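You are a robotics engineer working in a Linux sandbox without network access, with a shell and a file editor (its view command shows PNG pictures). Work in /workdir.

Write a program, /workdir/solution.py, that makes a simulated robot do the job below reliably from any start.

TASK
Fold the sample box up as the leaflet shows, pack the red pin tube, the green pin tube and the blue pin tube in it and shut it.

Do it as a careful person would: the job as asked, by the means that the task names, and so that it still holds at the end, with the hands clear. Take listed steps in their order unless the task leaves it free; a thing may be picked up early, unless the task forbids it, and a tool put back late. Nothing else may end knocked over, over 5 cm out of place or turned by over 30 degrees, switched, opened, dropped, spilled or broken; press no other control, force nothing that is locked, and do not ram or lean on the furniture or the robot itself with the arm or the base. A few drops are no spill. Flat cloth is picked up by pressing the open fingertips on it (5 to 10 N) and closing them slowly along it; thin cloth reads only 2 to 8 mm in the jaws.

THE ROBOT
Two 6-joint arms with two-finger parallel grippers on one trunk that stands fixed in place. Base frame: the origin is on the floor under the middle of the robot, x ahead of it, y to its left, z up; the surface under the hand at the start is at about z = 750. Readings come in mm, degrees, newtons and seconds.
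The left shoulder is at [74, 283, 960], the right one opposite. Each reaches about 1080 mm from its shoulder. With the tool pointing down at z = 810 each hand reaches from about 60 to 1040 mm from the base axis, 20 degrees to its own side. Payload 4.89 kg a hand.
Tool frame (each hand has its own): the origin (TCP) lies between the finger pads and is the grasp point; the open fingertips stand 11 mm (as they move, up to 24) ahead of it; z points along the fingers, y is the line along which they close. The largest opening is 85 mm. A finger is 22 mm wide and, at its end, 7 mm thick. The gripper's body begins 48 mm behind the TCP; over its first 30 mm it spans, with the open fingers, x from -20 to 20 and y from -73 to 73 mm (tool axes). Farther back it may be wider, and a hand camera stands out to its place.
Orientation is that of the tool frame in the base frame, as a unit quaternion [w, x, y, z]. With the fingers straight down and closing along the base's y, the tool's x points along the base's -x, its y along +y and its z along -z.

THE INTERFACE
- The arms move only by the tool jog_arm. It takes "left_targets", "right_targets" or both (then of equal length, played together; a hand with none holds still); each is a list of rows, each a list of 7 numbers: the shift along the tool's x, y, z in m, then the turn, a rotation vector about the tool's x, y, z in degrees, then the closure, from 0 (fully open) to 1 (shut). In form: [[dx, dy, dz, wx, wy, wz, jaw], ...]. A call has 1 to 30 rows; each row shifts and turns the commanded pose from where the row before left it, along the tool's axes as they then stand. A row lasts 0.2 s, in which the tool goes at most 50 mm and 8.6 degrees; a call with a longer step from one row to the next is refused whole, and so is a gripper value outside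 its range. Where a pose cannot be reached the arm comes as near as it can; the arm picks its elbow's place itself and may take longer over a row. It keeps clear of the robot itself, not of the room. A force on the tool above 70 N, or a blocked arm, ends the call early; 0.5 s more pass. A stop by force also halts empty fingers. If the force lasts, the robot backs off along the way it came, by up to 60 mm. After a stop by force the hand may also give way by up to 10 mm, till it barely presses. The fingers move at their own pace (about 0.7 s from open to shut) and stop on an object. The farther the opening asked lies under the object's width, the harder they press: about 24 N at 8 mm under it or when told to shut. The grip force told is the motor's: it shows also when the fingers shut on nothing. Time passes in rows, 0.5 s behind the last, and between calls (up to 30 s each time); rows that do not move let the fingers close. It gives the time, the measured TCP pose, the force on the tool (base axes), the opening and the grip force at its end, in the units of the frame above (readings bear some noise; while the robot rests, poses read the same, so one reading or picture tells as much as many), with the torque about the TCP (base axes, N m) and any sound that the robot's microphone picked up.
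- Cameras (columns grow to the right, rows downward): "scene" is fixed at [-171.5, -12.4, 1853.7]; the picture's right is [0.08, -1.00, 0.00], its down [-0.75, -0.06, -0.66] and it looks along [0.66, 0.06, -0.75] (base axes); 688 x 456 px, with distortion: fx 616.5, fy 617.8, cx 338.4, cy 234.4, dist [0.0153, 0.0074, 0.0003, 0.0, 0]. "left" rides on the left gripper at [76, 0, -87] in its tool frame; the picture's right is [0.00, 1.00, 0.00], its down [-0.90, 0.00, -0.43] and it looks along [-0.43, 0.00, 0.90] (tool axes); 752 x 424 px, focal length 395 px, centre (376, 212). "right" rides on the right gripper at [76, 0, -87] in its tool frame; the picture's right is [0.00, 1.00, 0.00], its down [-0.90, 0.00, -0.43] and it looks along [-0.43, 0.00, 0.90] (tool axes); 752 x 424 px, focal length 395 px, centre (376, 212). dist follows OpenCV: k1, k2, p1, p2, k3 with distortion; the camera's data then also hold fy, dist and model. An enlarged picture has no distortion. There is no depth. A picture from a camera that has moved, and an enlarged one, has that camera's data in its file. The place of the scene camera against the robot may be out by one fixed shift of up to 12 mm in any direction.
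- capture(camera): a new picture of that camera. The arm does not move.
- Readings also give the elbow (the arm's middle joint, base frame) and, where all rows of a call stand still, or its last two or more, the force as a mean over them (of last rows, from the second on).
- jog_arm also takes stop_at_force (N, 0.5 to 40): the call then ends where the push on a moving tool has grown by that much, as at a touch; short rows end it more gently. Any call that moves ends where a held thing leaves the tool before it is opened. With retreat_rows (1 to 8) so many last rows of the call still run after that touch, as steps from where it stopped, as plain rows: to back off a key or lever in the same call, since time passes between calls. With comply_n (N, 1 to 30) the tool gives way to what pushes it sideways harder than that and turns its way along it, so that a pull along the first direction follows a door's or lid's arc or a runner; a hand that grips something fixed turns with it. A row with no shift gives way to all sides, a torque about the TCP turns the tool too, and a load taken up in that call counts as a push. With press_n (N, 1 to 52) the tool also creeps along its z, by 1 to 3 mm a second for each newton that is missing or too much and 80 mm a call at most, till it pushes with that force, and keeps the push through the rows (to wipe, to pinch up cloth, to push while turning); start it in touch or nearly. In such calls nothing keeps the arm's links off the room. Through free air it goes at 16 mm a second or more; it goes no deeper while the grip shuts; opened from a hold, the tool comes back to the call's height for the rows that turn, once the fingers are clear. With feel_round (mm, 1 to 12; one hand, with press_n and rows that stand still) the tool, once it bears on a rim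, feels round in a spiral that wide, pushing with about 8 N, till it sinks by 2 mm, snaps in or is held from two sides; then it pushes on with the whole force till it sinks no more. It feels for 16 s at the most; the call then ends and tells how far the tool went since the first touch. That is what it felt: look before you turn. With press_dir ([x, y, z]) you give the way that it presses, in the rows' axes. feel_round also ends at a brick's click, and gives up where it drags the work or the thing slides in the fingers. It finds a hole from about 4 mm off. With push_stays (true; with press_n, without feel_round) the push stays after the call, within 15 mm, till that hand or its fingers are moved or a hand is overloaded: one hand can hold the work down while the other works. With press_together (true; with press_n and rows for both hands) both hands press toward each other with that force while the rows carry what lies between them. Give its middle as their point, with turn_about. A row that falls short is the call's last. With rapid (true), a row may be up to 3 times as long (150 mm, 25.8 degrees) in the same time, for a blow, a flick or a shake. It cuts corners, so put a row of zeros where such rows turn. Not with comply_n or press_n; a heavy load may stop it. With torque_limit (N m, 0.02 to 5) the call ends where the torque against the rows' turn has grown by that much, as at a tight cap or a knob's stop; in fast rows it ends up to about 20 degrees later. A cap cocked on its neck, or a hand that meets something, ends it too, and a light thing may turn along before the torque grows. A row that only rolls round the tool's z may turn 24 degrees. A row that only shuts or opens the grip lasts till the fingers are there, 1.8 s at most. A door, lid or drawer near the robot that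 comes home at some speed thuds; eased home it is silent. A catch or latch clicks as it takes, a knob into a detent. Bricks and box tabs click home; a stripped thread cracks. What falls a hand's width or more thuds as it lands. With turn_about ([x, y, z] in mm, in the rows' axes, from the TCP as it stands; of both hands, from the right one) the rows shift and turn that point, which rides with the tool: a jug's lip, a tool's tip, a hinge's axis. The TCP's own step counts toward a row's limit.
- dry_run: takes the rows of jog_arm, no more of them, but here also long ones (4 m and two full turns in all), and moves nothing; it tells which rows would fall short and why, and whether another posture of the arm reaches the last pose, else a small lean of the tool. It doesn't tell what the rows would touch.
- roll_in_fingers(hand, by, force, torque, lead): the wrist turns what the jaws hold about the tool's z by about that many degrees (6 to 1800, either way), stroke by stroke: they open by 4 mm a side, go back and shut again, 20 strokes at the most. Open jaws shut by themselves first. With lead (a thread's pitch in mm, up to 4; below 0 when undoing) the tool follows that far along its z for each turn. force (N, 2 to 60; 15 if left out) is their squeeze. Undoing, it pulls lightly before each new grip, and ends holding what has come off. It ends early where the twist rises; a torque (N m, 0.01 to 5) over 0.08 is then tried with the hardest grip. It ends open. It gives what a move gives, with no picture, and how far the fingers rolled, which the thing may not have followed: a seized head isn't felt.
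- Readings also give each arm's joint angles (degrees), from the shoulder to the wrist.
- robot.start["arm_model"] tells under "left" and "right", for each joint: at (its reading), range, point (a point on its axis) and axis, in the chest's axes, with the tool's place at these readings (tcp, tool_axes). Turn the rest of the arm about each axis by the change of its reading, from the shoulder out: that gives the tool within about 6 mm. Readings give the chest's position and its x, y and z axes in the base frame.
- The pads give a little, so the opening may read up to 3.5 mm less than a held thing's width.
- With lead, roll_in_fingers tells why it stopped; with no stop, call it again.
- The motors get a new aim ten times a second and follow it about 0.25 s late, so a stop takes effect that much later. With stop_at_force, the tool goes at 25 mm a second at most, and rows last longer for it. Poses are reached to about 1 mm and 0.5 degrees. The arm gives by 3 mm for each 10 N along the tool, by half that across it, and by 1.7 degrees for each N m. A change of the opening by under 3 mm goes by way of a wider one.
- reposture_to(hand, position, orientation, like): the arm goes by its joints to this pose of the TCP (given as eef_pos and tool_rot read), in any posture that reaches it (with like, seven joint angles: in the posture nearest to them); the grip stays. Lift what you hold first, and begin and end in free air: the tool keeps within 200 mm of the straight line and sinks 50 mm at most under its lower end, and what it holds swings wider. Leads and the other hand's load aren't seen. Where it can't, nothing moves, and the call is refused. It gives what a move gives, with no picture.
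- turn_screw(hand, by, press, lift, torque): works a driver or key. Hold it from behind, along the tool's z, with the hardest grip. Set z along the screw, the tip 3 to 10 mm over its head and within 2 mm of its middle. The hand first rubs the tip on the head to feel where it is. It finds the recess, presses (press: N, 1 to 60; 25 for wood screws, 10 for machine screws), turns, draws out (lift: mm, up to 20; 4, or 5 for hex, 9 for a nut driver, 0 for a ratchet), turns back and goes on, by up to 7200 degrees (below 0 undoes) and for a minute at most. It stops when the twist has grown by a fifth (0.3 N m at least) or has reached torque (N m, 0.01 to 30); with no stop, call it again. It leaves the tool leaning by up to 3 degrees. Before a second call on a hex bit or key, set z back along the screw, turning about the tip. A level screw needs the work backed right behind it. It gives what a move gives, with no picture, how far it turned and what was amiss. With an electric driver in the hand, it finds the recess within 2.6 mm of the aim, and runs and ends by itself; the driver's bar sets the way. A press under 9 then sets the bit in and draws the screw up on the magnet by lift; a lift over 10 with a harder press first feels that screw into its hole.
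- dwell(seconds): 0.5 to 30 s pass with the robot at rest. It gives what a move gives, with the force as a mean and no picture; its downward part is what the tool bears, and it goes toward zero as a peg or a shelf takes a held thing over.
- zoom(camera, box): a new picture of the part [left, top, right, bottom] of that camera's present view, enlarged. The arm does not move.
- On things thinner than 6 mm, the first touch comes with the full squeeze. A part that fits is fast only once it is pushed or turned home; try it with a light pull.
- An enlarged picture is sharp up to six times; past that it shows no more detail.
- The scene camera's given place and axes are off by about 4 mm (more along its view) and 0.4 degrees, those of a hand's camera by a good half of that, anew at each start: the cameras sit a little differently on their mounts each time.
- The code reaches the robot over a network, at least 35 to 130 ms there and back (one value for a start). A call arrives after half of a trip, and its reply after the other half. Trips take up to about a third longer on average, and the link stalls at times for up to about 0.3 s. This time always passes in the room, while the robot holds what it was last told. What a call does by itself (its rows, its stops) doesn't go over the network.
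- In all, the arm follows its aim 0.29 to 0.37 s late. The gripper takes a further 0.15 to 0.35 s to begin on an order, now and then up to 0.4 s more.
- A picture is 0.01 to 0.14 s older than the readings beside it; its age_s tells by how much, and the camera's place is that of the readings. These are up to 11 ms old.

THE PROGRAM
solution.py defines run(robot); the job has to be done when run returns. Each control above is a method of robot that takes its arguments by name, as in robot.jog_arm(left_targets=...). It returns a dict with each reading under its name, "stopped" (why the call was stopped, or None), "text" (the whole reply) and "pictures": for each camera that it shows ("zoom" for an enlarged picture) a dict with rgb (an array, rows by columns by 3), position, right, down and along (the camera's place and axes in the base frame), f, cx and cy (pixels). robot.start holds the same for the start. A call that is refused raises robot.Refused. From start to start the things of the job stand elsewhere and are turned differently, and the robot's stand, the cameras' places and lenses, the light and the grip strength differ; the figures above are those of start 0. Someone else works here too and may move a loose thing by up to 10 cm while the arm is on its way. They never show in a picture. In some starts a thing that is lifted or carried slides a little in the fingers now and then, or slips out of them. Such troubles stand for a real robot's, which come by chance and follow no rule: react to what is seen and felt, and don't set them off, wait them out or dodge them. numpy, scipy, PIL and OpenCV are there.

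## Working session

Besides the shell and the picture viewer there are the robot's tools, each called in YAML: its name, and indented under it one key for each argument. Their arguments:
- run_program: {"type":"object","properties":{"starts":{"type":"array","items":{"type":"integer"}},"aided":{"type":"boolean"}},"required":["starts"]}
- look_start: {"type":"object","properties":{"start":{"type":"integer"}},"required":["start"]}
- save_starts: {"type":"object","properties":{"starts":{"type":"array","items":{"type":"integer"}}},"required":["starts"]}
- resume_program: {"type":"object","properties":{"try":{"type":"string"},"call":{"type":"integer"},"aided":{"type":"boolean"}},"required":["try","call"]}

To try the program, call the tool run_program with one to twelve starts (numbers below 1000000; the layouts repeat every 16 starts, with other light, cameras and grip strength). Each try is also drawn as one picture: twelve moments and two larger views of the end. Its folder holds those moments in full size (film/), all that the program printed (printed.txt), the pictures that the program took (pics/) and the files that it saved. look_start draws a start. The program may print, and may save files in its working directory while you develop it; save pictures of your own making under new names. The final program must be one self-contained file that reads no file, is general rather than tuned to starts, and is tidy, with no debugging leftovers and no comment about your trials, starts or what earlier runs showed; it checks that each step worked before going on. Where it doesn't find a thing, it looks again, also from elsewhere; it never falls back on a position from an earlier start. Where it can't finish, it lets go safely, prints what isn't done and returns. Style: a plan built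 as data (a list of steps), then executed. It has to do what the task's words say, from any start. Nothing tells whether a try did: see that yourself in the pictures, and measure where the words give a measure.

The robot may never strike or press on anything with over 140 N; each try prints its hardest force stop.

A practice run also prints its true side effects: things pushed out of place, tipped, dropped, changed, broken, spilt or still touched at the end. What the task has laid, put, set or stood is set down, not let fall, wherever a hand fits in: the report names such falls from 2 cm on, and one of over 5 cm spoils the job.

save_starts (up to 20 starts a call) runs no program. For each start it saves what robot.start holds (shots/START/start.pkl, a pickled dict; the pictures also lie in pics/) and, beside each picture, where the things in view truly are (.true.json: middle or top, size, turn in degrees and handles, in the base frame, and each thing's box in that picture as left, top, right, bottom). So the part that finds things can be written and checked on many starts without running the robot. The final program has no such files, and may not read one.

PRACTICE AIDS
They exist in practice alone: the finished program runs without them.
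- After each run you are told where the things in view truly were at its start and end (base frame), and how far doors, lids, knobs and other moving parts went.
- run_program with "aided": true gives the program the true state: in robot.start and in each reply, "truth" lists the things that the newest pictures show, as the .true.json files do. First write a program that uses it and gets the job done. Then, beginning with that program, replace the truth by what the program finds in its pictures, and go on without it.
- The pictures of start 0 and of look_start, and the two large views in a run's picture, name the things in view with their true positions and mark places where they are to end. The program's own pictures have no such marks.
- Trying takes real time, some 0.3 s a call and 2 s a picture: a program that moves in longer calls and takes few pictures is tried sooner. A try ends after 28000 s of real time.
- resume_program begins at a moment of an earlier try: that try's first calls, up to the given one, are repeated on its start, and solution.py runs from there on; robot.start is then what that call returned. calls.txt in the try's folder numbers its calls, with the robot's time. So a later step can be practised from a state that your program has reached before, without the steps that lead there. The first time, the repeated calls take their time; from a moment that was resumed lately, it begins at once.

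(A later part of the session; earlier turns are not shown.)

run_program:
  starts: [7,9,12,13,14,16,17]
  aided: true

```text
start 7: the program ran to its end; ended at 1469 s after 716 calls; force stops 0; side effects: none; picture: runs/053_start7/film.png
truly, at the start (base frame, mm): sample box middle [779.0, 189.0, 751.0], turned -141.0 degrees; red pin tube middle [476.0, 39.0, 760.0], turned -165.0 degrees; sample box inside top [780.0, 188.0, 753.0], turned -141.0 degrees; green pin tube middle [583.0, -50.0, 760.0], turned 16.0 degrees; blue pin tube middle [650.0, -162.0, 760.0], turned -142.0 degrees; sample box inner wall middle [704.0, 283.0, 751.0], turned to 0.0 degrees (shut 90.0, open 0.0); sample box wall top middle [718.0, 266.0, 751.0], turned to -0.0 degrees (shut 90.0, open 0.0); sample box front wall middle [732.0, 249.0, 751.0], turned to -0.0 degrees (shut 90.0, open 0.0); sample box left front ear middle [821.0, 321.0, 751.0], turned to 0.0 degrees (shut 90.0, open 0.0); sample box right front ear middle [641.0, 177.0, 751.0], turned to 0.0 degrees (shut 90.0, open 0.0); sample box left side middle [870.0, 262.0, 751.0], turned to 0.0 degrees (shut 90.0, open 0.0); sample box right side middle [689.0, 117.0, 751.0], turned to 0.0 degrees (shut 90.0, open 0.0); sample box back wall middle [827.0, 130.0, 751.0], turned to -0.0 degrees (shut 90.0, open 0.0); sample box left back ear middle [916.0, 203.0, 751.0], turned to 0.0 degrees (shut 90.0, open 0.0); sample box right back ear middle [736.0, 59.0, 751.0], turned to 0.0 degrees (shut 90.0, open 0.0); sample box right lid wing middle [790.0, 7.0, 751.0], turned to 0.0 degrees (shut 90.0, open 0.0)
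truly, at the end (base frame, mm): sample box middle [594.0, 52.0, 751.0], turned -45.0 degrees; red pin tube middle [626.0, 85.0, 763.0], turned 136.0 degrees; sample box inside top [595.0, 53.0, 753.0], turned -45.0 degrees; green pin tube middle [602.0, 60.0, 763.0], turned -45.0 degrees; blue pin tube middle [580.0, 36.0, 763.0], turned -45.0 degrees; sample box left lid wing middle [627.0, 213.0, 788.0], turned to 94.7 degrees (shut 90.0, open 0.0); sample box left back ear middle [582.0, 147.0, 771.0], turned to 76.3 degrees (shut 90.0, open 0.0); sample box left side middle [525.0, 120.0, 771.0], turned to 88.6 degrees (shut 90.0, open 0.0)
truly, parts that move: sample box inner wall turns from 90 (shut) to 0 (open) degrees: 0 at the start, 0 to 130.9 on the way, 95.3 at the end; sample box wall top turns from 90 (shut) to 0 (open) degrees: -0 at the start, -0 to 88 on the way, 83.5 at the end; sample box front wall turns from 90 (shut) to 0 (open) degrees: -0 at the start, -0 to 90.8 on the way, 89.2 at the end; sample box left front ear turns from 90 (shut) to 0 (open) degrees: 0 at the start, -13.1 to 154.6 on the way, 89.5 at the end; sample box right front ear turns from 90 (shut) to 0 (open) degrees: 0 at the start, -22.8 to 152.4 on the way, 89.5 at the end; sample box left side turns from 90 (shut) to 0 (open) degrees: 0 at the start, 0 to 140.4 on the way, 88.6 at the end; sample box right side turns from 90 (shut) to 0 (open) degrees: 0 at the start, 0 to 143.9 on the way, 88.6 at the end; sample box back wall turns from 90 (shut) to 0 (open) degrees: -0 at the start, -0.1 to 0.8 on the way, 0.8 at the end

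start 9: the program ran to its end; ended at 1344 s after 664 calls; force stops 0; side effects: none; picture: runs/053_start9/film.png
truly, at the start (base frame, mm): sample box middle [759.0, 125.0, 751.0], turned -41.0 degrees; red pin tube middle [641.0, -198.0, 760.0], turned 42.0 degrees; sample box inside top [760.0, 126.0, 753.0], turned -41.0 degrees; green pin tube middle [420.0, 26.0, 760.0], turned -129.0 degrees; blue pin tube middle [544.0, -150.0, 760.0], turned -153.0 degrees; sample box left front ear middle [622.0, 141.0, 751.0], turned to 0.0 degrees (shut 90.0, open 0.0); sample box left side middle [671.0, 200.0, 751.0], turned to 0.0 degrees (shut 90.0, open 0.0); sample box left back ear middle [720.0, 257.0, 751.0], turned to 0.0 degrees (shut 90.0, open 0.0); sample box wall top middle [696.0, 50.0, 751.0], turned to -0.0 degrees (shut 90.0, open 0.0); sample box inner wall middle [681.0, 33.0, 751.0], turned to 0.0 degrees (shut 90.0, open 0.0); sample box front wall middle [710.0, 67.0, 751.0], turned to -0.0 degrees (shut 90.0, open 0.0); sample box left lid wing middle [776.0, 306.0, 751.0], turned to 0.0 degrees (shut 90.0, open 0.0); sample box back wall middle [809.0, 182.0, 751.0], turned to -0.0 degrees (shut 90.0, open 0.0); sample box lid middle [854.0, 236.0, 751.0], turned to -0.0 degrees (shut 90.0, open 0.0); sample box right front ear middle [797.0, -9.0, 751.0], turned to 0.0 degrees (shut 90.0, open 0.0); sample box right side middle [847.0, 50.0, 751.0], turned to 0.0 degrees (shut 90.0, open 0.0)
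truly, at the end (base frame, mm): sample box middle [585.0, 10.0, 751.0], turned -49.0 degrees; sample box inside top [586.0, 11.0, 753.0], turned -49.0 degrees
truly, parts that move: sample box left front ear turns from 90 (shut) to 0 (open) degrees: 0 at the start, -35.7 to 149.6 on the way, 89.5 at the end; sample box left side turns from 90 (shut) to 0 (open) degrees: 0 at the start, 0 to 148 on the way, 89.3 at the end; sample box left back ear turns from 90 (shut) to 0 (open) degrees: 0 at the start, -35.6 to 169.3 on the way, 89.6 at the end; sample box wall top turns from 90 (shut) to 0 (open) degrees: -0 at the start, -0 to 85.8 on the way, 82.6 at the end; sample box inner wall turns from 90 (shut) to 0 (open) degrees: 0 at the start, 0 to 129.5 on the way, 96.2 at the end; sample box front wall turns from 90 (shut) to 0 (open) degrees: -0 at the start, -0 to 90.8 on the way, 89.2 at the end; sample box left lid wing turns from 90 (shut) to 0 (open) degrees: 0 at the start, 0 to 170.2 on the way, 94.6 at the end; sample box back wall turns from 90 (shut) to 0 (open) degrees: -0 at the start, -0.1 to 90.7 on the way, 86.9 at the end

start 12: the program ran to its end; ended at 1367 s after 656 calls; force stops 0; side effects: none; picture: runs/053_start12/film.png
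truly, at the start (base frame, mm): sample box middle [848.0, 16.0, 751.0], turned 55.0 degrees; red pin tube middle [555.0, -78.0, 760.0], turned -167.0 degrees; sample box inside top [847.0, 17.0, 753.0], turned 55.0 degrees; green pin tube middle [656.0, -109.0, 760.0], turned -126.0 degrees; blue pin tube middle [741.0, -221.0, 760.0], turned -38.0 degrees; sample box lid flap middle [674.0, 138.0, 751.0], turned to 0.0 degrees (shut 90.0, open 0.0); sample box left lid wing middle [666.0, 15.0, 751.0], turned to 0.0 degrees (shut 90.0, open 0.0); sample box lid middle [729.0, 100.0, 751.0], turned to -0.0 degrees (shut 90.0, open 0.0); sample box left back ear middle [721.0, -36.0, 751.0], turned to 0.0 degrees (shut 90.0, open 0.0); sample box right lid wing middle [787.0, 188.0, 751.0], turned to 0.0 degrees (shut 90.0, open 0.0); sample box back wall middle [786.0, 59.0, 751.0], turned to -0.0 degrees (shut 90.0, open 0.0); sample box right back ear middle [853.0, 153.0, 751.0], turned to 0.0 degrees (shut 90.0, open 0.0); sample box left side middle [782.0, -79.0, 751.0], turned to 0.0 degrees (shut 90.0, open 0.0); sample box left front ear middle [845.0, -123.0, 751.0], turned to 0.0 degrees (shut 90.0, open 0.0); sample box right side middle [915.0, 110.0, 751.0], turned to 0.0 degrees (shut 90.0, open 0.0)
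truly, at the end (base frame, mm): sample box middle [631.0, -84.0, 751.0], turned -43.0 degrees; red pin tube middle [661.0, -51.0, 763.0], turned 137.0 degrees; sample box inside top [632.0, -83.0, 753.0], turned -43.0 degrees; green pin tube middle [640.0, -78.0, 763.0], turned 137.0 degrees; blue pin tube middle [617.0, -100.0, 763.0], turned -43.0 degrees; sample box wall top middle [594.0, -123.0, 790.0], turned to 82.8 degrees (shut 90.0, open 0.0); sample box front wall middle [592.0, -126.0, 771.0], turned to 89.2 degrees (shut 90.0, open 0.0); sample box inner wall middle [597.0, -121.0, 772.0], turned to 96.0 degrees (shut 90.0, open 0.0)
truly, parts that move: sample box lid flap turns from 90 (shut) to 0 (open) degrees: 0 at the start, 0 to 102.4 on the way, 51.1 at the end; sample box left lid wing turns from 90 (shut) to 0 (open) degrees: 0 at the start, 0 to 170 on the way, 94.4 at the end; sample box lid turns from 90 (shut) to 0 (open) degrees: -0 at the start, -0.1 to 54.3 on the way, 24 at the end; sample box left back ear turns from 90 (shut) to 0 (open) degrees: 0 at the start, -27.1 to 167.3 on the way, 80 at the end; sample box right lid wing turns from 90 (shut) to 0 (open) degrees: 0 at the start, 0 to 170.6 on the way, 95 at the end; sample box back wall turns from 90 (shut) to 0 (open) degrees: -0 at the start, -0.2 to 5.2 on the way, 5.2 at the end; sample box right back ear turns from 90 (shut) to 0 (open) degrees: 0 at the start, -20.7 to 165.4 on the way, 77.5 at the end; sample box left side turns from 90 (shut) to 0 (open) degrees: 0 at the start, 0 to 145.5 on the way, 88.5 at the end

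start 13: the program ran to its end; ended at 185 s after 121 calls; force stops 0; side effects: none; picture: runs/053_start13/film.png
truly, at the start (base frame, mm): sample box middle [786.0, 118.0, 751.0], turned -46.0 degrees; red pin tube middle [379.0, -60.0, 760.0], turned -57.0 degrees; sample box inside top [787.0, 119.0, 753.0], turned -46.0 degrees; green pin tube middle [484.0, 50.0, 760.0], turned 45.0 degrees; blue pin tube middle [565.0, -147.0, 760.0], turned 120.0 degrees; sample box left front ear middle [651.0, 147.0, 751.0], turned to 0.0 degrees (shut 90.0, open 0.0); sample box left side middle [705.0, 201.0, 751.0], turned to 0.0 degrees (shut 90.0, open 0.0); sample box left back ear middle [759.0, 253.0, 751.0], turned to 0.0 degrees (shut 90.0, open 0.0); sample box left lid wing middle [819.0, 298.0, 751.0], turned to 0.0 degrees (shut 90.0, open 0.0); sample box front wall middle [732.0, 65.0, 751.0], turned to -0.0 degrees (shut 90.0, open 0.0); sample box wall top middle [716.0, 50.0, 751.0], turned to -0.0 degrees (shut 90.0, open 0.0); sample box inner wall middle [700.0, 34.0, 751.0], turned to 0.0 degrees (shut 90.0, open 0.0); leaflet middle [922.0, -73.0, 883.0], turned -135.0 degrees; sample box back wall middle [840.0, 171.0, 751.0], turned to -0.0 degrees (shut 90.0, open 0.0); sample box right front ear middle [812.0, -18.0, 751.0], turned to 0.0 degrees (shut 90.0, open 0.0)
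truly, at the end (base frame, mm): sample box middle [786.0, 118.0, 751.0], turned -46.0 degrees; red pin tube middle [379.0, -60.0, 760.0], turned -57.0 degrees; sample box inside top [787.0, 119.0, 753.0], turned -46.0 degrees; green pin tube middle [484.0, 50.0, 760.0], turned 45.0 degrees; blue pin tube middle [565.0, -147.0, 760.0], turned 120.0 degrees
truly, parts that move: sample box left front ear turns from 90 (shut) to 0 (open) degrees: 0 at the start, 0 to 0 on the way, 0 at the end; sample box left side turns from 90 (shut) to 0 (open) degrees: 0 at the start, 0 to 0 on the way, 0 at the end; sample box left back ear turns from 90 (shut) to 0 (open) degrees: 0 at the start, 0 to 0 on the way, 0 at the end; sample box left lid wing turns from 90 (shut) to 0 (open) degrees: 0 at the start, 0 to 0 on the way, 0 at the end; sample box front wall turns from 90 (shut) to 0 (open) degrees: -0 at the start, -0 to -0 on the way, -0 at the end; sample box wall top turns from 90 (shut) to 0 (open) degrees: -0 at the start, -0 to -0 on the way, -0 at the end; sample box inner wall turns from 90 (shut) to 0 (open) degrees: 0 at the start, 0 to 0 on the way, 0 at the end; sample box back wall turns from 90 (shut) to 0 (open) degrees: -0 at the start, -0 to -0 on the way, -0 at the end

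start 14: the program ran to its end; ended at 1727 s after 833 calls; force stops 0; side effects: none; picture: runs/053_start14/film.png
truly, at the start (base frame, mm): sample box middle [718.0, 144.0, 751.0], turned -77.0 degrees; red pin tube middle [709.0, -174.0, 760.0], turned -52.0 degrees; sample box inside top [720.0, 144.0, 753.0], turned -77.0 degrees; green pin tube middle [752.0, -27.0, 760.0], turned 179.0 degrees; blue pin tube middle [904.0, -99.0, 760.0], turned -122.0 degrees; sample box left side middle [692.0, 256.0, 751.0], turned to 0.0 degrees (shut 90.0, open 0.0); sample box left back ear middle [765.0, 273.0, 751.0], turned to 0.0 degrees (shut 90.0, open 0.0); sample box left front ear middle [617.0, 239.0, 751.0], turned to 0.0 degrees (shut 90.0, open 0.0); sample box left lid wing middle [839.0, 281.0, 751.0], turned to 0.0 degrees (shut 90.0, open 0.0); sample box back wall middle [792.0, 161.0, 751.0], turned to -0.0 degrees (shut 90.0, open 0.0); sample box front wall middle [645.0, 126.0, 751.0], turned to -0.0 degrees (shut 90.0, open 0.0); sample box wall top middle [623.0, 121.0, 751.0], turned to -0.0 degrees (shut 90.0, open 0.0); sample box inner wall middle [601.0, 116.0, 751.0], turned to -0.0 degrees (shut 90.0, open 0.0); sample box lid middle [861.0, 177.0, 751.0], turned to -0.0 degrees (shut 90.0, open 0.0); sample box lid flap middle [925.0, 192.0, 751.0], turned to 0.0 degrees (shut 90.0, open 0.0); sample box right side middle [745.0, 31.0, 751.0], turned to 0.0 degrees (shut 90.0, open 0.0)
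truly, at the end (base frame, mm): sample box middle [692.0, -170.0, 751.0], turned 2.0 degrees; red pin tube middle [691.0, -150.0, 763.0], turned 2.0 degrees; sample box inside top [692.0, -168.0, 753.0], turned 2.0 degrees; green pin tube middle [694.0, -170.0, 763.0], turned -178.0 degrees; blue pin tube middle [696.0, -190.0, 763.0], turned 2.0 degrees; sample box left front ear middle [621.0, -226.0, 771.0], turned to 89.4 degrees (shut 90.0, open 0.0); sample box left side middle [595.0, -173.0, 771.0], turned to 88.4 degrees (shut 90.0, open 0.0); sample box wall top middle [694.0, -223.0, 790.0], turned to 83.0 degrees (shut 90.0, open 0.0); sample box front wall middle [695.0, -226.0, 771.0], turned to 89.2 degrees (shut 90.0, open 0.0); sample box inner wall middle [694.0, -219.0, 772.0], turned to 95.8 degrees (shut 90.0, open 0.0)
truly, parts that move: sample box left side turns from 90 (shut) to 0 (open) degrees: 0 at the start, 0 to 142.4 on the way, 88.4 at the end; sample box left back ear turns from 90 (shut) to 0 (open) degrees: 0 at the start, -18.7 to 168.5 on the way, 93.6 at the end; sample box left front ear turns from 90 (shut) to 0 (open) degrees: 0 at the start, -18.8 to 152.3 on the way, 89.4 at the end; sample box left lid wing turns from 90 (shut) to 0 (open) degrees: 0 at the start, -2.7 to 170.2 on the way, 95 at the end; sample box back wall turns from 90 (shut) to 0 (open) degrees: -0 at the start, -0.3 to 17.2 on the way, 10 at the end; sample box front wall turns from 90 (shut) to 0 (open) degrees: -0 at the start, -0.1 to 90.8 on the way, 89.2 at the end; sample box wall top turns from 90 (shut) to 0 (open) degrees: -0 at the start, -0 to 86.1 on the way, 83 at the end; sample box inner wall turns from 90 (shut) to 0 (open) degrees: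 -0 at the start, -0 to 127.2 on the way, 95.8 at the end

start 16: the program ran to its end; ended at 1338 s after 647 calls; force stops 0; side effects: none; picture: runs/053_start16/film.png
truly, at the start (base frame, mm): sample box middle [769.0, 74.0, 751.0], turned -62.0 degrees; sample box inside top [771.0, 75.0, 753.0], turned -62.0 degrees; green pin tube middle [482.0, 82.0, 760.0], turned -156.0 degrees; blue pin tube middle [621.0, -139.0, 760.0], turned -85.0 degrees; sample box left side middle [715.0, 176.0, 751.0], turned to 0.0 degrees (shut 90.0, open 0.0); sample box left back ear middle [781.0, 211.0, 751.0], turned to 0.0 degrees (shut 90.0, open 0.0); sample box left front ear middle [647.0, 140.0, 751.0], turned to 0.0 degrees (shut 90.0, open 0.0); sample box left lid wing middle [851.0, 237.0, 751.0], turned to 0.0 degrees (shut 90.0, open 0.0); sample box back wall middle [836.0, 110.0, 751.0], turned to -0.0 degrees (shut 90.0, open 0.0); sample box front wall middle [702.0, 38.0, 751.0], turned to -0.0 degrees (shut 90.0, open 0.0); sample box wall top middle [683.0, 28.0, 751.0], turned to -0.0 degrees (shut 90.0, open 0.0); sample box inner wall middle [663.0, 17.0, 751.0], turned to 0.0 degrees (shut 90.0, open 0.0); sample box lid middle [898.0, 143.0, 751.0], turned to -0.0 degrees (shut 90.0, open 0.0); sample box right front ear middle [756.0, -64.0, 751.0], turned to 0.0 degrees (shut 90.0, open 0.0); sample box lid flap middle [957.0, 174.0, 751.0], turned to 0.0 degrees (shut 90.0, open 0.0); leaflet middle [945.0, -104.0, 883.0], turned -140.0 degrees
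truly, at the end (base frame, mm): sample box middle [591.0, 53.0, 751.0], turned -50.0 degrees; red pin tube middle [626.0, 80.0, 763.0], turned 130.0 degrees; sample box inside top [592.0, 54.0, 753.0], turned -50.0 degrees; green pin tube middle [607.0, 67.0, 763.0], turned 128.0 degrees; blue pin tube middle [575.0, 37.0, 763.0], turned -50.0 degrees; sample box left lid wing middle [630.0, 206.0, 801.0], turned to 93.1 degrees (shut 90.0, open 0.0); sample box left side middle [528.0, 127.0, 771.0], turned to 88.3 degrees (shut 90.0, open 0.0); sample box left back ear middle [586.0, 147.0, 771.0], turned to 80.4 degrees (shut 90.0, open 0.0); sample box lid flap middle [725.0, 166.0, 835.0], turned to 52.7 degrees (shut 90.0, open 0.0)
truly, parts that move: sample box left side turns from 90 (shut) to 0 (open) degrees: 0 at the start, 0 to 145.3 on the way, 88.3 at the end; sample box left back ear turns from 90 (shut) to 0 (open) degrees: 0 at the start, -26.6 to 165.9 on the way, 80.4 at the end; sample box left front ear turns from 90 (shut) to 0 (open) degrees: 0 at the start, -26.6 to 150.3 on the way, 89.5 at the end; sample box left lid wing turns from 90 (shut) to 0 (open) degrees: 0 at the start, 0 to 168.8 on the way, 93.1 at the end; sample box back wall turns from 90 (shut) to 0 (open) degrees: -0 at the start, -0.2 to 8.6 on the way, 8.6 at the end; sample box front wall turns from 90 (shut) to 0 (open) degrees: -0 at the start, -0 to 90.7 on the way, 89.3 at the end; sample box wall top turns from 90 (shut) to 0 (open) degrees: -0 at the start, -0 to 84.9 on the way, 80.5 at the end; sample box inner wall turns from 90 (shut) to 0 (open) degrees: 0 at the start, 0 to 127.7 on the way, 98.2 at the end

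start 17: the program ran to its end; ended at 862 s after 414 calls; force stops 0; side effects: none; picture: runs/053_start17/film.png
truly, at the start (base frame, mm): sample box middle [801.0, 71.0, 751.0], turned -40.0 degrees; red pin tube middle [547.0, 14.0, 760.0], turned -136.0 degrees; sample box inside top [802.0, 72.0, 753.0], turned -40.0 degrees; green pin tube middle [614.0, -153.0, 760.0], turned 61.0 degrees; blue pin tube middle [589.0, -57.0, 760.0], turned -137.0 degrees; sample box left side middle [712.0, 146.0, 751.0], turned to 0.0 degrees (shut 90.0, open 0.0); sample box left front ear middle [663.0, 87.0, 751.0], turned to 0.0 degrees (shut 90.0, open 0.0); sample box left back ear middle [761.0, 203.0, 751.0], turned to 0.0 degrees (shut 90.0, open 0.0); sample box left lid wing middle [817.0, 252.0, 751.0], turned to 0.0 degrees (shut 90.0, open 0.0); sample box front wall middle [751.0, 13.0, 751.0], turned to -0.0 degrees (shut 90.0, open 0.0); sample box wall top middle [737.0, -4.0, 751.0], turned to -0.0 degrees (shut 90.0, open 0.0); sample box inner wall middle [723.0, -21.0, 751.0], turned to 0.0 degrees (shut 90.0, open 0.0); sample box back wall middle [850.0, 128.0, 751.0], turned to -0.0 degrees (shut 90.0, open 0.0); sample box lid middle [895.0, 182.0, 751.0], turned to -0.0 degrees (shut 90.0, open 0.0); sample box lid flap middle [938.0, 232.0, 751.0], turned to 0.0 degrees (shut 90.0, open 0.0); sample box right front ear middle [839.0, -62.0, 751.0], turned to 0.0 degrees (shut 90.0, open 0.0)
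truly, at the end (base frame, mm): sample box middle [697.0, 129.0, 751.0], turned -47.0 degrees; red pin tube middle [439.0, -23.0, 760.0], turned -47.0 degrees; sample box inside top [698.0, 130.0, 753.0], turned -47.0 degrees; green pin tube middle [614.0, -153.0, 760.0], turned 61.0 degrees; blue pin tube middle [485.0, -144.0, 760.0], turned 133.0 degrees; sample box left side middle [631.0, 201.0, 771.0], turned to 86.3 degrees (shut 90.0, open 0.0); sample box left front ear middle [606.0, 146.0, 772.0], turned to 83.6 degrees (shut 90.0, open 0.0); sample box left back ear middle [684.0, 220.0, 772.0], turned to 93.0 degrees (shut 90.0, open 0.0)
truly, parts that move: sample box left side turns from 90 (shut) to 0 (open) degrees: 0 at the start, 0 to 144.4 on the way, 86.3 at the end; sample box left front ear turns from 90 (shut) to 0 (open) degrees: 0 at the start, -24 to 151.5 on the way, 83.6 at the end; sample box left back ear turns from 90 (shut) to 0 (open) degrees: 0 at the start, -23.9 to 167.6 on the way, 93 at the end; sample box left lid wing turns from 90 (shut) to 0 (open) degrees: 0 at the start, 0 to 0 on the way, 0 at the end; sample box front wall turns from 90 (shut) to 0 (open) degrees: -0 at the start, -0 to 3.9 on the way, 3.8 at the end; sample box wall top turns from 90 (shut) to 0 (open) degrees: -0 at the start, -0 to 1.5 on the way, 1.5 at the end; sample box inner wall turns from 90 (shut) to 0 (open) degrees: 0 at the start, 0 to 50.7 on the way, 50.7 at the end; sample box back wall turns from 90 (shut) to 0 (open) degrees: -0 at the start, -0 to 0.3 on the way, 0.1 at the end
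```

```bash
cd /workdir/dev; ./sm '053*'
```

```text
053_start12 t1350 FAIL at raise the lid [78 lay blank within reach x2] [573 raise lid x3]
053_start13 t174 FAIL at find the blank, the leaflet an [1 find blank, leaflet an x6]
053_start14 t1697 FAIL at shut the lid with its wings an [90 lay blank within reach x2] [605 raise lid x3] [674 shut lid with its wing x4]
053_start16 t1327 FAIL at raise the lid [93 lay blank within reach x2] [568 raise lid x3]
053_start17 t848 FAIL at stand the front wall up [88 lay blank within reach x2] [328 stand front wall x3]
053_start7 t1458 FAIL at raise the lid [90 lay blank within reach x2] [350 roll front wall over e x2] [556 right wing x2 the box is not where it was] [646 raise lid x3]
053_start9 t1334 ok [365 pack red pin tube x2]
```

```bash
cd /workdir; ls; ls dev src; wc -l src/*.py; cat dev/mk; cat dev/sm; cat dev/l; cat dev/f
```

```text
dev
pics
runs
shots
solution.py
src
start0
dev:
a.txt
b.txt
boxm.py
cam.py
data.py
e1.py
e10.py
e11.py
e12.py
e13.py
e14.py
e15.py
e2.py
e3.py
e4.py
e5.py
e6.py
e7.py
e8.py
e9.py
ed.py
f
fake.py
fk
g1.py
kin.py
l
lay.py
leaflets.pkl
lf.py
lib0.py
mk
s
sc0.png
sc1.png
sc2.png
sc3.png
show.py
sm
top.py
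tr.py
v.png
v1.py
v2.py
v3.py
v4.py
w.png
x1.py

src:
p1.py
p2.py
p3.py
p4.py
p5.py
t_collect.py
t_dev.py
  297 src/p1.py
  120 src/p2.py
  306 src/p3.py
  192 src/p4.py
  719 src/p5.py
   42 src/t_collect.py
   85 src/t_dev.py
 1761 total
#!/usr/bin/env python3
"""mk [true] [stop=NAME] [resume=RUN:STEP_PREFIX] [extra=file] | final"""
import sys,pickle,glob
A=dict((a.split('=',1)+[True])[:2] for a in sys.argv[1:])
s=''.join(open(f'/workdir/src/p{i}.py').read().rstrip('\n')+'\n\n\n' for i in range(1,6)).rstrip('\n')+'\n'
if 'final' not in A:
    R=None
    if 'resume' in A:
        run,step=A['resume'].split(':'); d=glob.glob(f'/workdir/runs/{run}')[0]
        R=next(x for x in pickle.load(open(d+'/data.pkl','rb'))['states'] if x['step'].startswith(step)); R['step']=A.get('as',R['step']); print(d.split('/')[-1],'call',R['call'],R['step'])
    s+=f"\nTRUE_FOLDS={'true' in A}\nPEEK={A.get('peek')!r}\nSTOP={A.get('stop')!r}\nRESUME={R!r}\n"+open('/workdir/src/t_dev.py').read()
    if 'extra' in A: s+=open('/workdir/dev/'+A['extra']).read()
compile(s,'solution.py','exec'); open('/workdir/solution.py','w').write(s)
#!/usr/bin/env python3
"""compact summary: steps with more than one look, troubles"""
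import sys,glob,re
for d in sorted(glob.glob('/workdir/runs/'+sys.argv[1])):
    try: t=open(d+'/log.txt').read()
    except Exception as e: print(d,'no log'); continue
    out=[]
    for blk in t.split('## ')[1:]:
        L=blk.splitlines(); call,name=L[0].split(' ',1)
        n=sum(l.strip().startswith('look') for l in L); tr=[l.split(': ',1)[1][:60] for l in L if l.startswith(name+':')]
        bad=sum(l.strip().startswith('look') and 'False' in l for l in L)
        if n>1+name.startswith('find') or tr: out.append(f"[{call} {' '.join(w for w in name.split() if w not in('the','fold','up','in'))[:22]} x{n}{' unrec%d'%bad if bad else ''}{' '+'; '.join(tr) if tr else ''}]")
    nd=re.findall(r'not done: (.*)',t); ts=re.findall(r' t(\d+) ',t)
    print(d.split('/')[-1],'t'+(ts[-1] if ts else '?'),'CRASH '+t.strip().splitlines()[-1] if 'Traceback' in t else 'FAIL at '+nd[0][:30] if nd else 'ok',' '.join(out))
#!/usr/bin/env python3
import sys,glob,re
d=sorted(glob.glob('/workdir/runs/'+sys.argv[1]))[-1]; t=open(d+'/log.txt').read()
t=re.sub(r'\n      err',' err',t); t=re.sub(r'(?m)^(not )?done:.*\n','',t); t=re.sub(r'np.float64|array| cpu0\.\d|True ','',t); t=re.sub(r' +',' ',t).replace('[ ','[').replace('. ',' ').replace('.]',']')
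if len(sys.argv)>2: t=t[max(0,t.find(sys.argv[2])-8):]
if len(sys.argv)>3: t=t[:t.find(sys.argv[3])]
print('\n'.join(l[:200] for l in t.splitlines()))
#!/bin/bash
/workdir/dev/l "$@" | sed -E 's/ ?[RL](S|FE|BE)-?[0-9]+//g; s/\.0//g' | cut -c1-140
```

```bash
cd /workdir; cat src/p1.py src/p2.py
```

```text
"""Fold the sample box, pack the three pin tubes in it and shut it.

Lengths are in mm, angles in degrees and poses are 4 x 4 matrices. A path is a
list of (tool pose, finger gap) pairs. The box frame has its origin on the table
under the middle of the base, x along the long side and y toward the lid.
"""
import itertools
import re
from collections import namedtuple
from contextlib import suppress
from functools import partial

import cv2
import numpy as np
from scipy.optimize import least_squares
from scipy.spatial import cKDTree
from scipy.spatial.transform import Rotation

TABLE = 750.0
UP = np.array([0.0, 0.0, 1.0])
X_AXIS = np.array([1.0, 0.0, 0.0])
Y_AXIS = np.array([0.0, 1.0, 0.0])


class Trouble(Exception):
    """A step cannot go on as planned."""


# ---------------------------------------------------------------- geometry

def unit(v):
    return np.asarray(v, float) / np.linalg.norm(v)


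def cross(a, b):
    return np.array([a[1] * b[2] - a[2] * b[1], a[2] * b[0] - a[0] * b[2], a[0] * b[1] - a[1] * b[0]])


def heading(angle):
    return np.array([np.cos(np.radians(angle)), np.sin(np.radians(angle))])


def bearing(v):
    return np.degrees(np.arctan2(v[1], v[0]))


def wrap(angle):
    return (angle + 180) % 360 - 180


def spin(vector):
    return cv2.Rodrigues(np.radians(np.asarray(vector, float)))[0]


def turn_between(a, b):
    return Rotation.from_matrix(a[:3, :3].T @ b[:3, :3]).as_rotvec(degrees=True)


def pose(position=(0, 0, 0), axes=np.eye(3)):
    m = np.eye(4)
    m[:3, :3], m[:3, 3] = axes, position
    return m


def planar(x, y, yaw=0.0, z=0.0):
    return pose((x, y, z), spin(UP * yaw))


def lifted(m, height):
    return pose(UP * height) @ m


def carried(m, points):
    return np.asarray(points, float) @ m[:3, :3].T + m[:3, 3]


def seen_from(m, points):
    return (np.asarray(points, float) - m[:3, 3]) @ m[:3, :3]


def axes_of(z, x):
    z = unit(z)
    x = unit(x - z * (z @ x))
    return np.array([x, cross(z, x), z]).T


def leaning(azimuth, tilt):
    """Tool z when the wrist leans toward the azimuth."""
    cos, sin = heading(tilt)
    return -np.array([*(heading(azimuth) * sin), cos])


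def with_point_at(position, axes, point):
    return pose(np.asarray(position, float) - axes @ point, axes)


ROLLS = np.array([np.eye(4), planar(0, 0, 180)])


def placed(path, frame, roll=ROLLS[0]):
    return [(frame @ m @ roll, gap) for m, gap in path]


def some(items, count):
    return [items[i] for i in np.unique(np.linspace(0, len(items) - 1, count).round().astype(int))]


# ---------------------------------------------------------------- the robot's shape

SIGN = {"left": 1, "right": -1}
OTHER = {"left": "right", "right": "left"}
SHOULDER = {hand: np.array([60.0, 420.0 * s, 960.0]) for hand, s in SIGN.items()}
UPPER_ARM, FOREARM, WRIST_OFFSET, WRIST_LINK, HAND_LENGTH = 425.0, 392.0, 134.0, 100.0, 242.0
OPEN = 85.0
GAP_STEP = 4.0  # the fingers make smaller changes by way of a wider opening
FINGER_HALF_WIDTH = 11.0
FINGER_PROFILE = ((0.0, 0.0), (4.9, 0.0), (12.3, 7.5))  # (out from the pad, back from the tip)
ASIDE = {hand: pose((430, 400 * s, 1080), axes_of(-UP, -X_AXIS)) for hand, s in SIGN.items()}

Posture = namedtuple("Posture", "reach margin roll link spheres")


def tip_length(gap):
    """How far the fingertips stand ahead of the TCP."""
    return np.sqrt(57.1 ** 2 - (gap / 2 - 6) ** 2) - 33.0


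TIP = np.array([0.0, 0.0, tip_length(0)])
TIP_CORNERS = np.array([(x * half, y * out, -back) for x in (-1, 1) for y in (-1, 1)
                        for half, (out, back) in zip((FINGER_HALF_WIDTH, 7), FINGER_PROFILE[1:])])


def hand_spheres(gap):
    tip, half = tip_length(gap), gap / 2
    finger = np.array([(0, half + 3, tip - 9, 11), (0, half + 5, tip - 28, 13), (0, half + 17, tip - 46, 17),
                       (0, 0.3 * gap + 36, tip - 67, 18), (0, 0.12 * gap + 52, -62 - 0.28 * gap, 17),
                       (0, 20, -85, 25)])
    body = [(0, 0, -62, 25), (0, 0, -120, 41), (0, 0, -160, 41), (0, 0, -200, 42), (0, 0, -242, 48),
            (0, 0, -270, 42), (-40, 0, -100, 25), (82, 0, -98, 24), (55, 0, -110, 12)]
    return np.vstack([finger, finger * (1, -1, 1, 1), body])


def posture(hand, m, gap=0.0):
    """The elbow-up posture for a tool pose: spare reach, least spare of all limits, and covering spheres."""
    s, z, shoulder = SIGN[hand], m[:3, 2], SHOULDER[hand]
    wrist = m[:3, 3] - HAND_LENGTH * z
    span = (wrist - shoulder)[:2]
    skew = np.degrees(np.arcsin(min(1.0, WRIST_OFFSET / np.hypot(*span))))
    ahead = np.array([*heading(bearing(span) + s * skew), 0])
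    across = cross(UP, ahead)
    link = unit(cross(z, across))
    knuckle = wrist - WRIST_LINK * link
    end = knuckle + s * WRIST_OFFSET * across
    length = np.linalg.norm(end - shoulder)
    along = min(UPPER_ARM, (length ** 2 + UPPER_ARM ** 2 - FOREARM ** 2) / (2 * length))
    line = (end - shoulder) / length
    elbow = shoulder + along * line + np.sqrt(max(0.0, UPPER_ARM ** 2 - along ** 2)) * cross(line, across)
    roll = bearing((-link @ m[:3, 0], link @ m[:3, 1]))
    reach = min(UPPER_ARM + FOREARM - 5 - length, length - 150)
    margin = min(reach, 175 - abs(roll), 78 - abs(np.degrees(np.arcsin(z @ across))))
    arm = [((knuckle + wrist) / 2, 42), (knuckle, 48), (knuckle - 25 * s * across, 42), ((knuckle + end) / 2, 42),
           (end, 48), (elbow, 62), (elbow - 138 * s * across, 65)]
    arm += [(elbow + (end - elbow) * k / 7, 42) for k in range(1, 7)]
    spheres = hand_spheres(gap)
    spheres[:, :3] = carried(m, spheres[:, :3])
    return Posture(reach, margin, roll, link, np.vstack([spheres, [(*p, r) for p, r in arm]]))


def clearance(a, b):
    return (np.linalg.norm(a[:, None, :3] - b[None, :, :3], axis=2) - a[:, None, 3] - b[None, :, 3]).min()


def hand_distance(m, points):
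    """Least distance from a shut hand, taken as rounded slabs, to the points."""
    if len(points) == 0:
        return np.inf
    slabs = np.array([  # x range, two (|y|, z) ends, radius
        (-11, 11, 3, 21, 3, -11, 3), (-7, 7, 8, 13, 8, -16, 4.8), (-14.5, 14.5, 7, -20, 26, -25, 7),
        (-17.5, 17.5, 26, -25, 54, -60, 7), (-19.5, 19.5, 9, -30, 13, -76, 6), (-12, 12, 0, -66, 15, -85, 22),
        (-10, 10, 30, -80, 54, -60, 8), (-37.5, 37.5, 0, -135, 0, -260, 37.5), (-30, 30, 0, -108, 30, -108, 8),
        (-53, -28, 0, -96, 0, -104, 18), (63, 100, 0, -95, 0, -100, 17)])
    local = seen_from(m, points)
    offset = np.c_[abs(local[:, 1]), local[:, 2]][:, None] - slabs[:, 2:4]
    run = slabs[:, 4:6] - slabs[:, 2:4]
    share = np.clip((offset * run).sum(-1) / (run * run).sum(-1), 0, 1)
    radial = np.linalg.norm(offset - share[..., None] * run, axis=-1) - slabs[:, 6]
    axial = np.maximum(slabs[:, 0] - local[:, :1], local[:, :1] - slabs[:, 1])
    return np.hypot(np.maximum(radial, 0), np.maximum(axial, 0)).min()


def glide(hand, a, b):
    """Poses on the straight line from a to b that roll the way the wrist's range allows."""
    first, last = posture(hand, a).roll, posture(hand, b).roll
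    count = int(max(abs(last - first) / 15, np.linalg.norm(a[:3, 3] - b[:3, 3]) / 75)) + 1
    poses = []
    for share in np.arange(1, count) / count:
        position, z = a[:3, 3] + (b - a)[:3, 3] * share, unit(a[:3, 2] + (b - a)[:3, 2] * share)
        link = posture(hand, pose(position, axes_of(z, X_AXIS))).link
        poses.append(pose(position, axes_of(z, -link)) @ planar(0, 0, first + (last - first) * share))
    return poses + [b]


def jog_row(a, b, gap):
    closure = np.clip(1 - GAP_STEP * round(gap / GAP_STEP) / OPEN, 0, 1)
    return [float(v) for v in (*seen_from(a, b[:3, 3]) / 1000, *turn_between(a, b), closure)]


class Arms:
    """Turns paths into jog rows and keeps track of the commanded poses."""

    def __init__(self, robot):
        self.robot = robot
        self.reading = robot.dwell(seconds=0.5)
        self.aim = {hand: self.measured(hand) for hand in SIGN}
        self.gap = {hand: float(np.clip(self.opening(hand), 0, OPEN)) for hand in SIGN}
        self.clicks = 0

    def measured(self, hand):
        w, x, y, z = self.reading[hand + "_tool_rot"]
        return pose(self.reading[hand + "_eef_pos"], Rotation.from_quat([x, y, z, w]).as_matrix())

    def opening(self, hand):
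        return self.reading[hand + "_finger_gap"]

    def force(self, hand):
        return np.array(self.reading[hand + "_force"])

    def spheres(self, hand):
        return posture(hand, self.aim[hand], self.gap[hand]).spheres

    def note(self, reading):
        self.reading = reading
        self.clicks += sum(line.count("click") for line in reading["text"].splitlines() if line.startswith("heard"))

    def wait(self, seconds):
        self.note(self.robot.dwell(seconds=seconds))

    def grip(self, hand, gap):
        self.move({hand: [(self.aim[hand], gap)] * 3})

    def shift(self, hand, by, step=8):
        self.move({hand: [(pose(by) @ self.aim[hand], self.gap[hand])] * 2}, step)

    def settle(self, hand):
        """In free air, drop the error that has built up between the aim and the true pose."""
        here = self.measured(hand)
        if np.linalg.norm(turn_between(here, self.aim[hand])) < 0.6:
            here[:3, :3] = self.aim[hand][:3, :3]
        self.aim[hand] = here

    def would_meet(self, hand, path):
        """Whether the robot finds its other arm in the way of a path."""
        path = some(path, 30)
        rows = [jog_row(a, *b) for a, b in zip([self.aim[hand]] + [m for m, _ in path], path)]
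        return "other arm" in self.robot.dry_run(**{hand + "_targets": rows})["text"]

    def subdivided(self, paths, step, turn):
        now = {hand: (self.aim[hand], self.gap[hand]) for hand in paths}
        rows = []
        for i in range(max(map(len, paths.values()))):
            goal = {hand: path[min(i, len(path) - 1)] for hand, path in paths.items()}
            legs = {hand: ((goal[hand][0] - m)[:3, 3], turn_between(m, goal[hand][0]), goal[hand][1] - gap)
                    for hand, (m, gap) in now.items()}
            count = 1 + int(max(max(np.linalg.norm(shift) / step, np.linalg.norm(twist) / turn)
                                for shift, twist, _ in legs.values()))
            for share in np.arange(1, count + 1) / count:
                rows.append({hand: (pose(shift * share) @ now[hand][0] @ pose(axes=spin(twist * share)),
                                    now[hand][1] + widen * share) for hand, (shift, twist, widen) in legs.items()})
            now = goal
        return rows

    def move(self, paths, step=40, turn=8, carrying=False, **options):
        """Plays the hands' paths together. Returns whether they were followed to the end.

        Card that slides out from between the fingers stops the robot; unless carrying, the paths then go on.
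        """
        rows = self.subdivided(paths, step, turn)
        while rows:
            targets = {hand + "_targets": [] for hand in rows[0]}
            for row in rows[:30]:
                for hand, (m, gap) in row.items():
                    targets[hand + "_targets"].append(jog_row(self.aim[hand], m, gap))
                    self.aim[hand], self.gap[hand] = m, gap
            self.note(self.robot.jog_arm(**targets, **options))
            why = self.reading["stopped"]
            if not why:
                rows = rows[30:]
                continue
            idle = {hand: (self.aim[hand], self.gap[hand]) for hand in SIGN}
            self.aim = {hand: self.measured(hand) for hand in SIGN}
            if carrying or "left the tool" not in why:
                return False
            rest = rows[int((re.findall(r"row (\d+)", why) or [30])[0]):] or rows[-1:]
            rows = self.subdivided({hand: [row.get(hand, idle[hand]) for row in rest] for hand in SIGN}, step, turn)
        return True


# ---------------------------------------------------------------- the box

CARD = 3.0
HALF_LENGTH, HALF_WIDTH = 96.5, 56.6
SIDE, WALL, WALL_TOP, INNER_WALL, LID, WING, FLAP = 37.6, 38.0, 6.7, 35.6, 102.9, 29.7, 28.9
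RIM = WALL + CARD
BLANK_MIDDLE = np.array([0.0, 43.0, 0.0])
TUBE_LENGTH, TUBE_WIDTH = 160.0, 20.0
SLEEVE = ((-10.0, 78.0), (-9.5, 9.5), (0.0, 17.0))  # the coloured half, within its rounded edges

Panel = namedtuple("Panel", "parent hinge outline")


def mirrored(points):
    return [(-x, y) for x, y in reversed(points)]


def build_panels():
    """The flat blank. A hinge frame has x pointing from the crease out over its panel."""
    def panel(parent, x, y, direction, outline):
        return Panel(parent, planar(x, y, direction), np.array(outline, float))

    def across(parent, y, half):
        return panel(parent, 0, y, 90 * np.sign(y), half + mirrored(half))

    panels = {
        "base": across(None, 0, [(96.5, -56.6), (96.5, 56.6)]),
        "front wall": across("base", -56.6, [(97.8, -94.7), (97.8, -56.6)]),
        "wall top": across("front wall", -94.7, [(93, -101.4), (93.2, -94.7)]),
        "inner wall": across("wall top", -101.4, [(35.7, -137), (37.3, -140), (68.5, -140), (70.5, -137),
                                                  (90.5, -137), (93, -101.4)]),
        "back wall": across("base", 56.6, [(96.3, 56.6), (96.3, 94.6)]),
        "lid": across("back wall", 94.6, [(92.6, 94.6), (92.6, 197.5)]),
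        "flap": across("lid", 197.5, [(87, 197.5), (76, 226.4)])}
    for end, s, turned in (("right", 1, list), ("left", -1, mirrored)):
        side = end + " side"
        panels[side] = panel("base", 96.5 * s, 0, 90 - 90 * s,
                             turned([(96.5, -54.5), (134.2, -54.5), (134.2, 54.5), (96.5, 54.5)]))
        panels[end + " front ear"] = panel(side, 116 * s, -53.1, -90, turned(
            [(99.5, -53.1), (99.5, -102), (122.3, -102), (132.3, -82.5), (132.3, -53.1)]))
        panels[end + " back ear"] = panel(side, 116 * s, 53.1, 90, turned(
            [(99.5, 53.1), (132.3, 53.1), (132.3, 79), (122.3, 98.5), (99.5, 98.5)]))
        panels[end + " wing"] = panel("lid", 92 * s, 155, 90 - 90 * s, turned(
            [(92, 101.3), (99, 102.7), (106, 108), (113, 117), (121.7, 133), (121.7, 178.5), (92, 190)]))
    return panels


def rim_samples(outline, spacing=4.0):
    """Points along an anticlockwise outline, and the outward normals there."""
    points, normals = [], []
    for a, b in zip(outline, np.roll(outline, -1, axis=0)):
        count = int(np.linalg.norm(b - a) / spacing) + 1
        points += [(*(a + (b - a) * (k + 0.5) / count), 0) for k in range(count)]
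        normals += [unit([b[1] - a[1], a[0] - b[0], 0])] * count
    return np.array(points), np.array(normals)


def face_samples(outline, spacing=9.0):
    grid = itertools.product(*(np.arange(lo + 6, hi, spacing) for lo, hi in zip(outline.min(0), outline.max(0))))
    inside = [(x, y, 0) for x, y in grid if cv2.pointPolygonTest(np.float32(outline), (x, y), True) > 3]
    return np.vstack([rim_samples(outline)[0], np.reshape(inside, (-1, 3))])


def cut_edges(name):
    """The sides of a panel's outline that do not lie along a crease."""
    hinges = [panel.hinge for other, panel in PANELS.items() if name in (other, panel.parent)]
    corners = np.c_[PANELS[name].outline, np.zeros(len(PANELS[name].outline))]
    sides = np.stack([corners, np.roll(corners, -1, axis=0)], axis=1)
    return sides[[all(abs(seen_from(hinge, side)[:, 0]).max() > 1.6 for hinge in hinges) for side in sides]]


PANELS = build_panels()
CUTS = {name: cut_edges(name) for name in PANELS}
RIMS = {name: rim_samples(panel.outline) for name, panel in PANELS.items()}
FACES = {name: face_samples(panel.outline) for name, panel in PANELS.items()}


class Box(namedtuple("Box", "place angles")):
    """Where the box lies (x, y, yaw) and how far each crease is folded."""

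    @property
    def frame(self):
        return planar(*self.place, z=TABLE)

    @property
    def middle(self):
        return carried(self.frame, BLANK_MIDDLE)

    def at(self, place):
        return Box(np.array(place, float), self.angles)

    def centred(self, middle, yaw):
        return self.at((*(middle[:2] - (spin(UP * yaw) @ BLANK_MIDDLE)[:2]), yaw))

    def folded(self, angles):
        return Box(self.place, {**self.angles, **angles})

    def panel_poses(self):
        poses = {"base": lifted(self.frame, CARD / 2)}
        for name, (parent, hinge, _) in PANELS.items():
            if parent:
                crease, fold = hinge[:3, 3], spin(-hinge[:3, 1] * self.angles[name])
                poses[name] = poses[parent] @ with_point_at(crease, fold, crease)
        return poses

    def points(self):
        return np.vstack([carried(m, FACES[name]) for name, m in self.panel_poses().items()])

    def raised_points(self):
        points = self.points()
        return points[points[:, 2] > TABLE + 7]

    def faces(self):
        return [carried(m, np.c_[PANELS[name].outline, np.full(len(PANELS[name].outline), z)])
                for name, m in self.panel_poses().items() for z in (-CARD / 2, CARD / 2)]


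FLAT = Box(np.zeros(3), dict.fromkeys(PANELS, 0.0))
```

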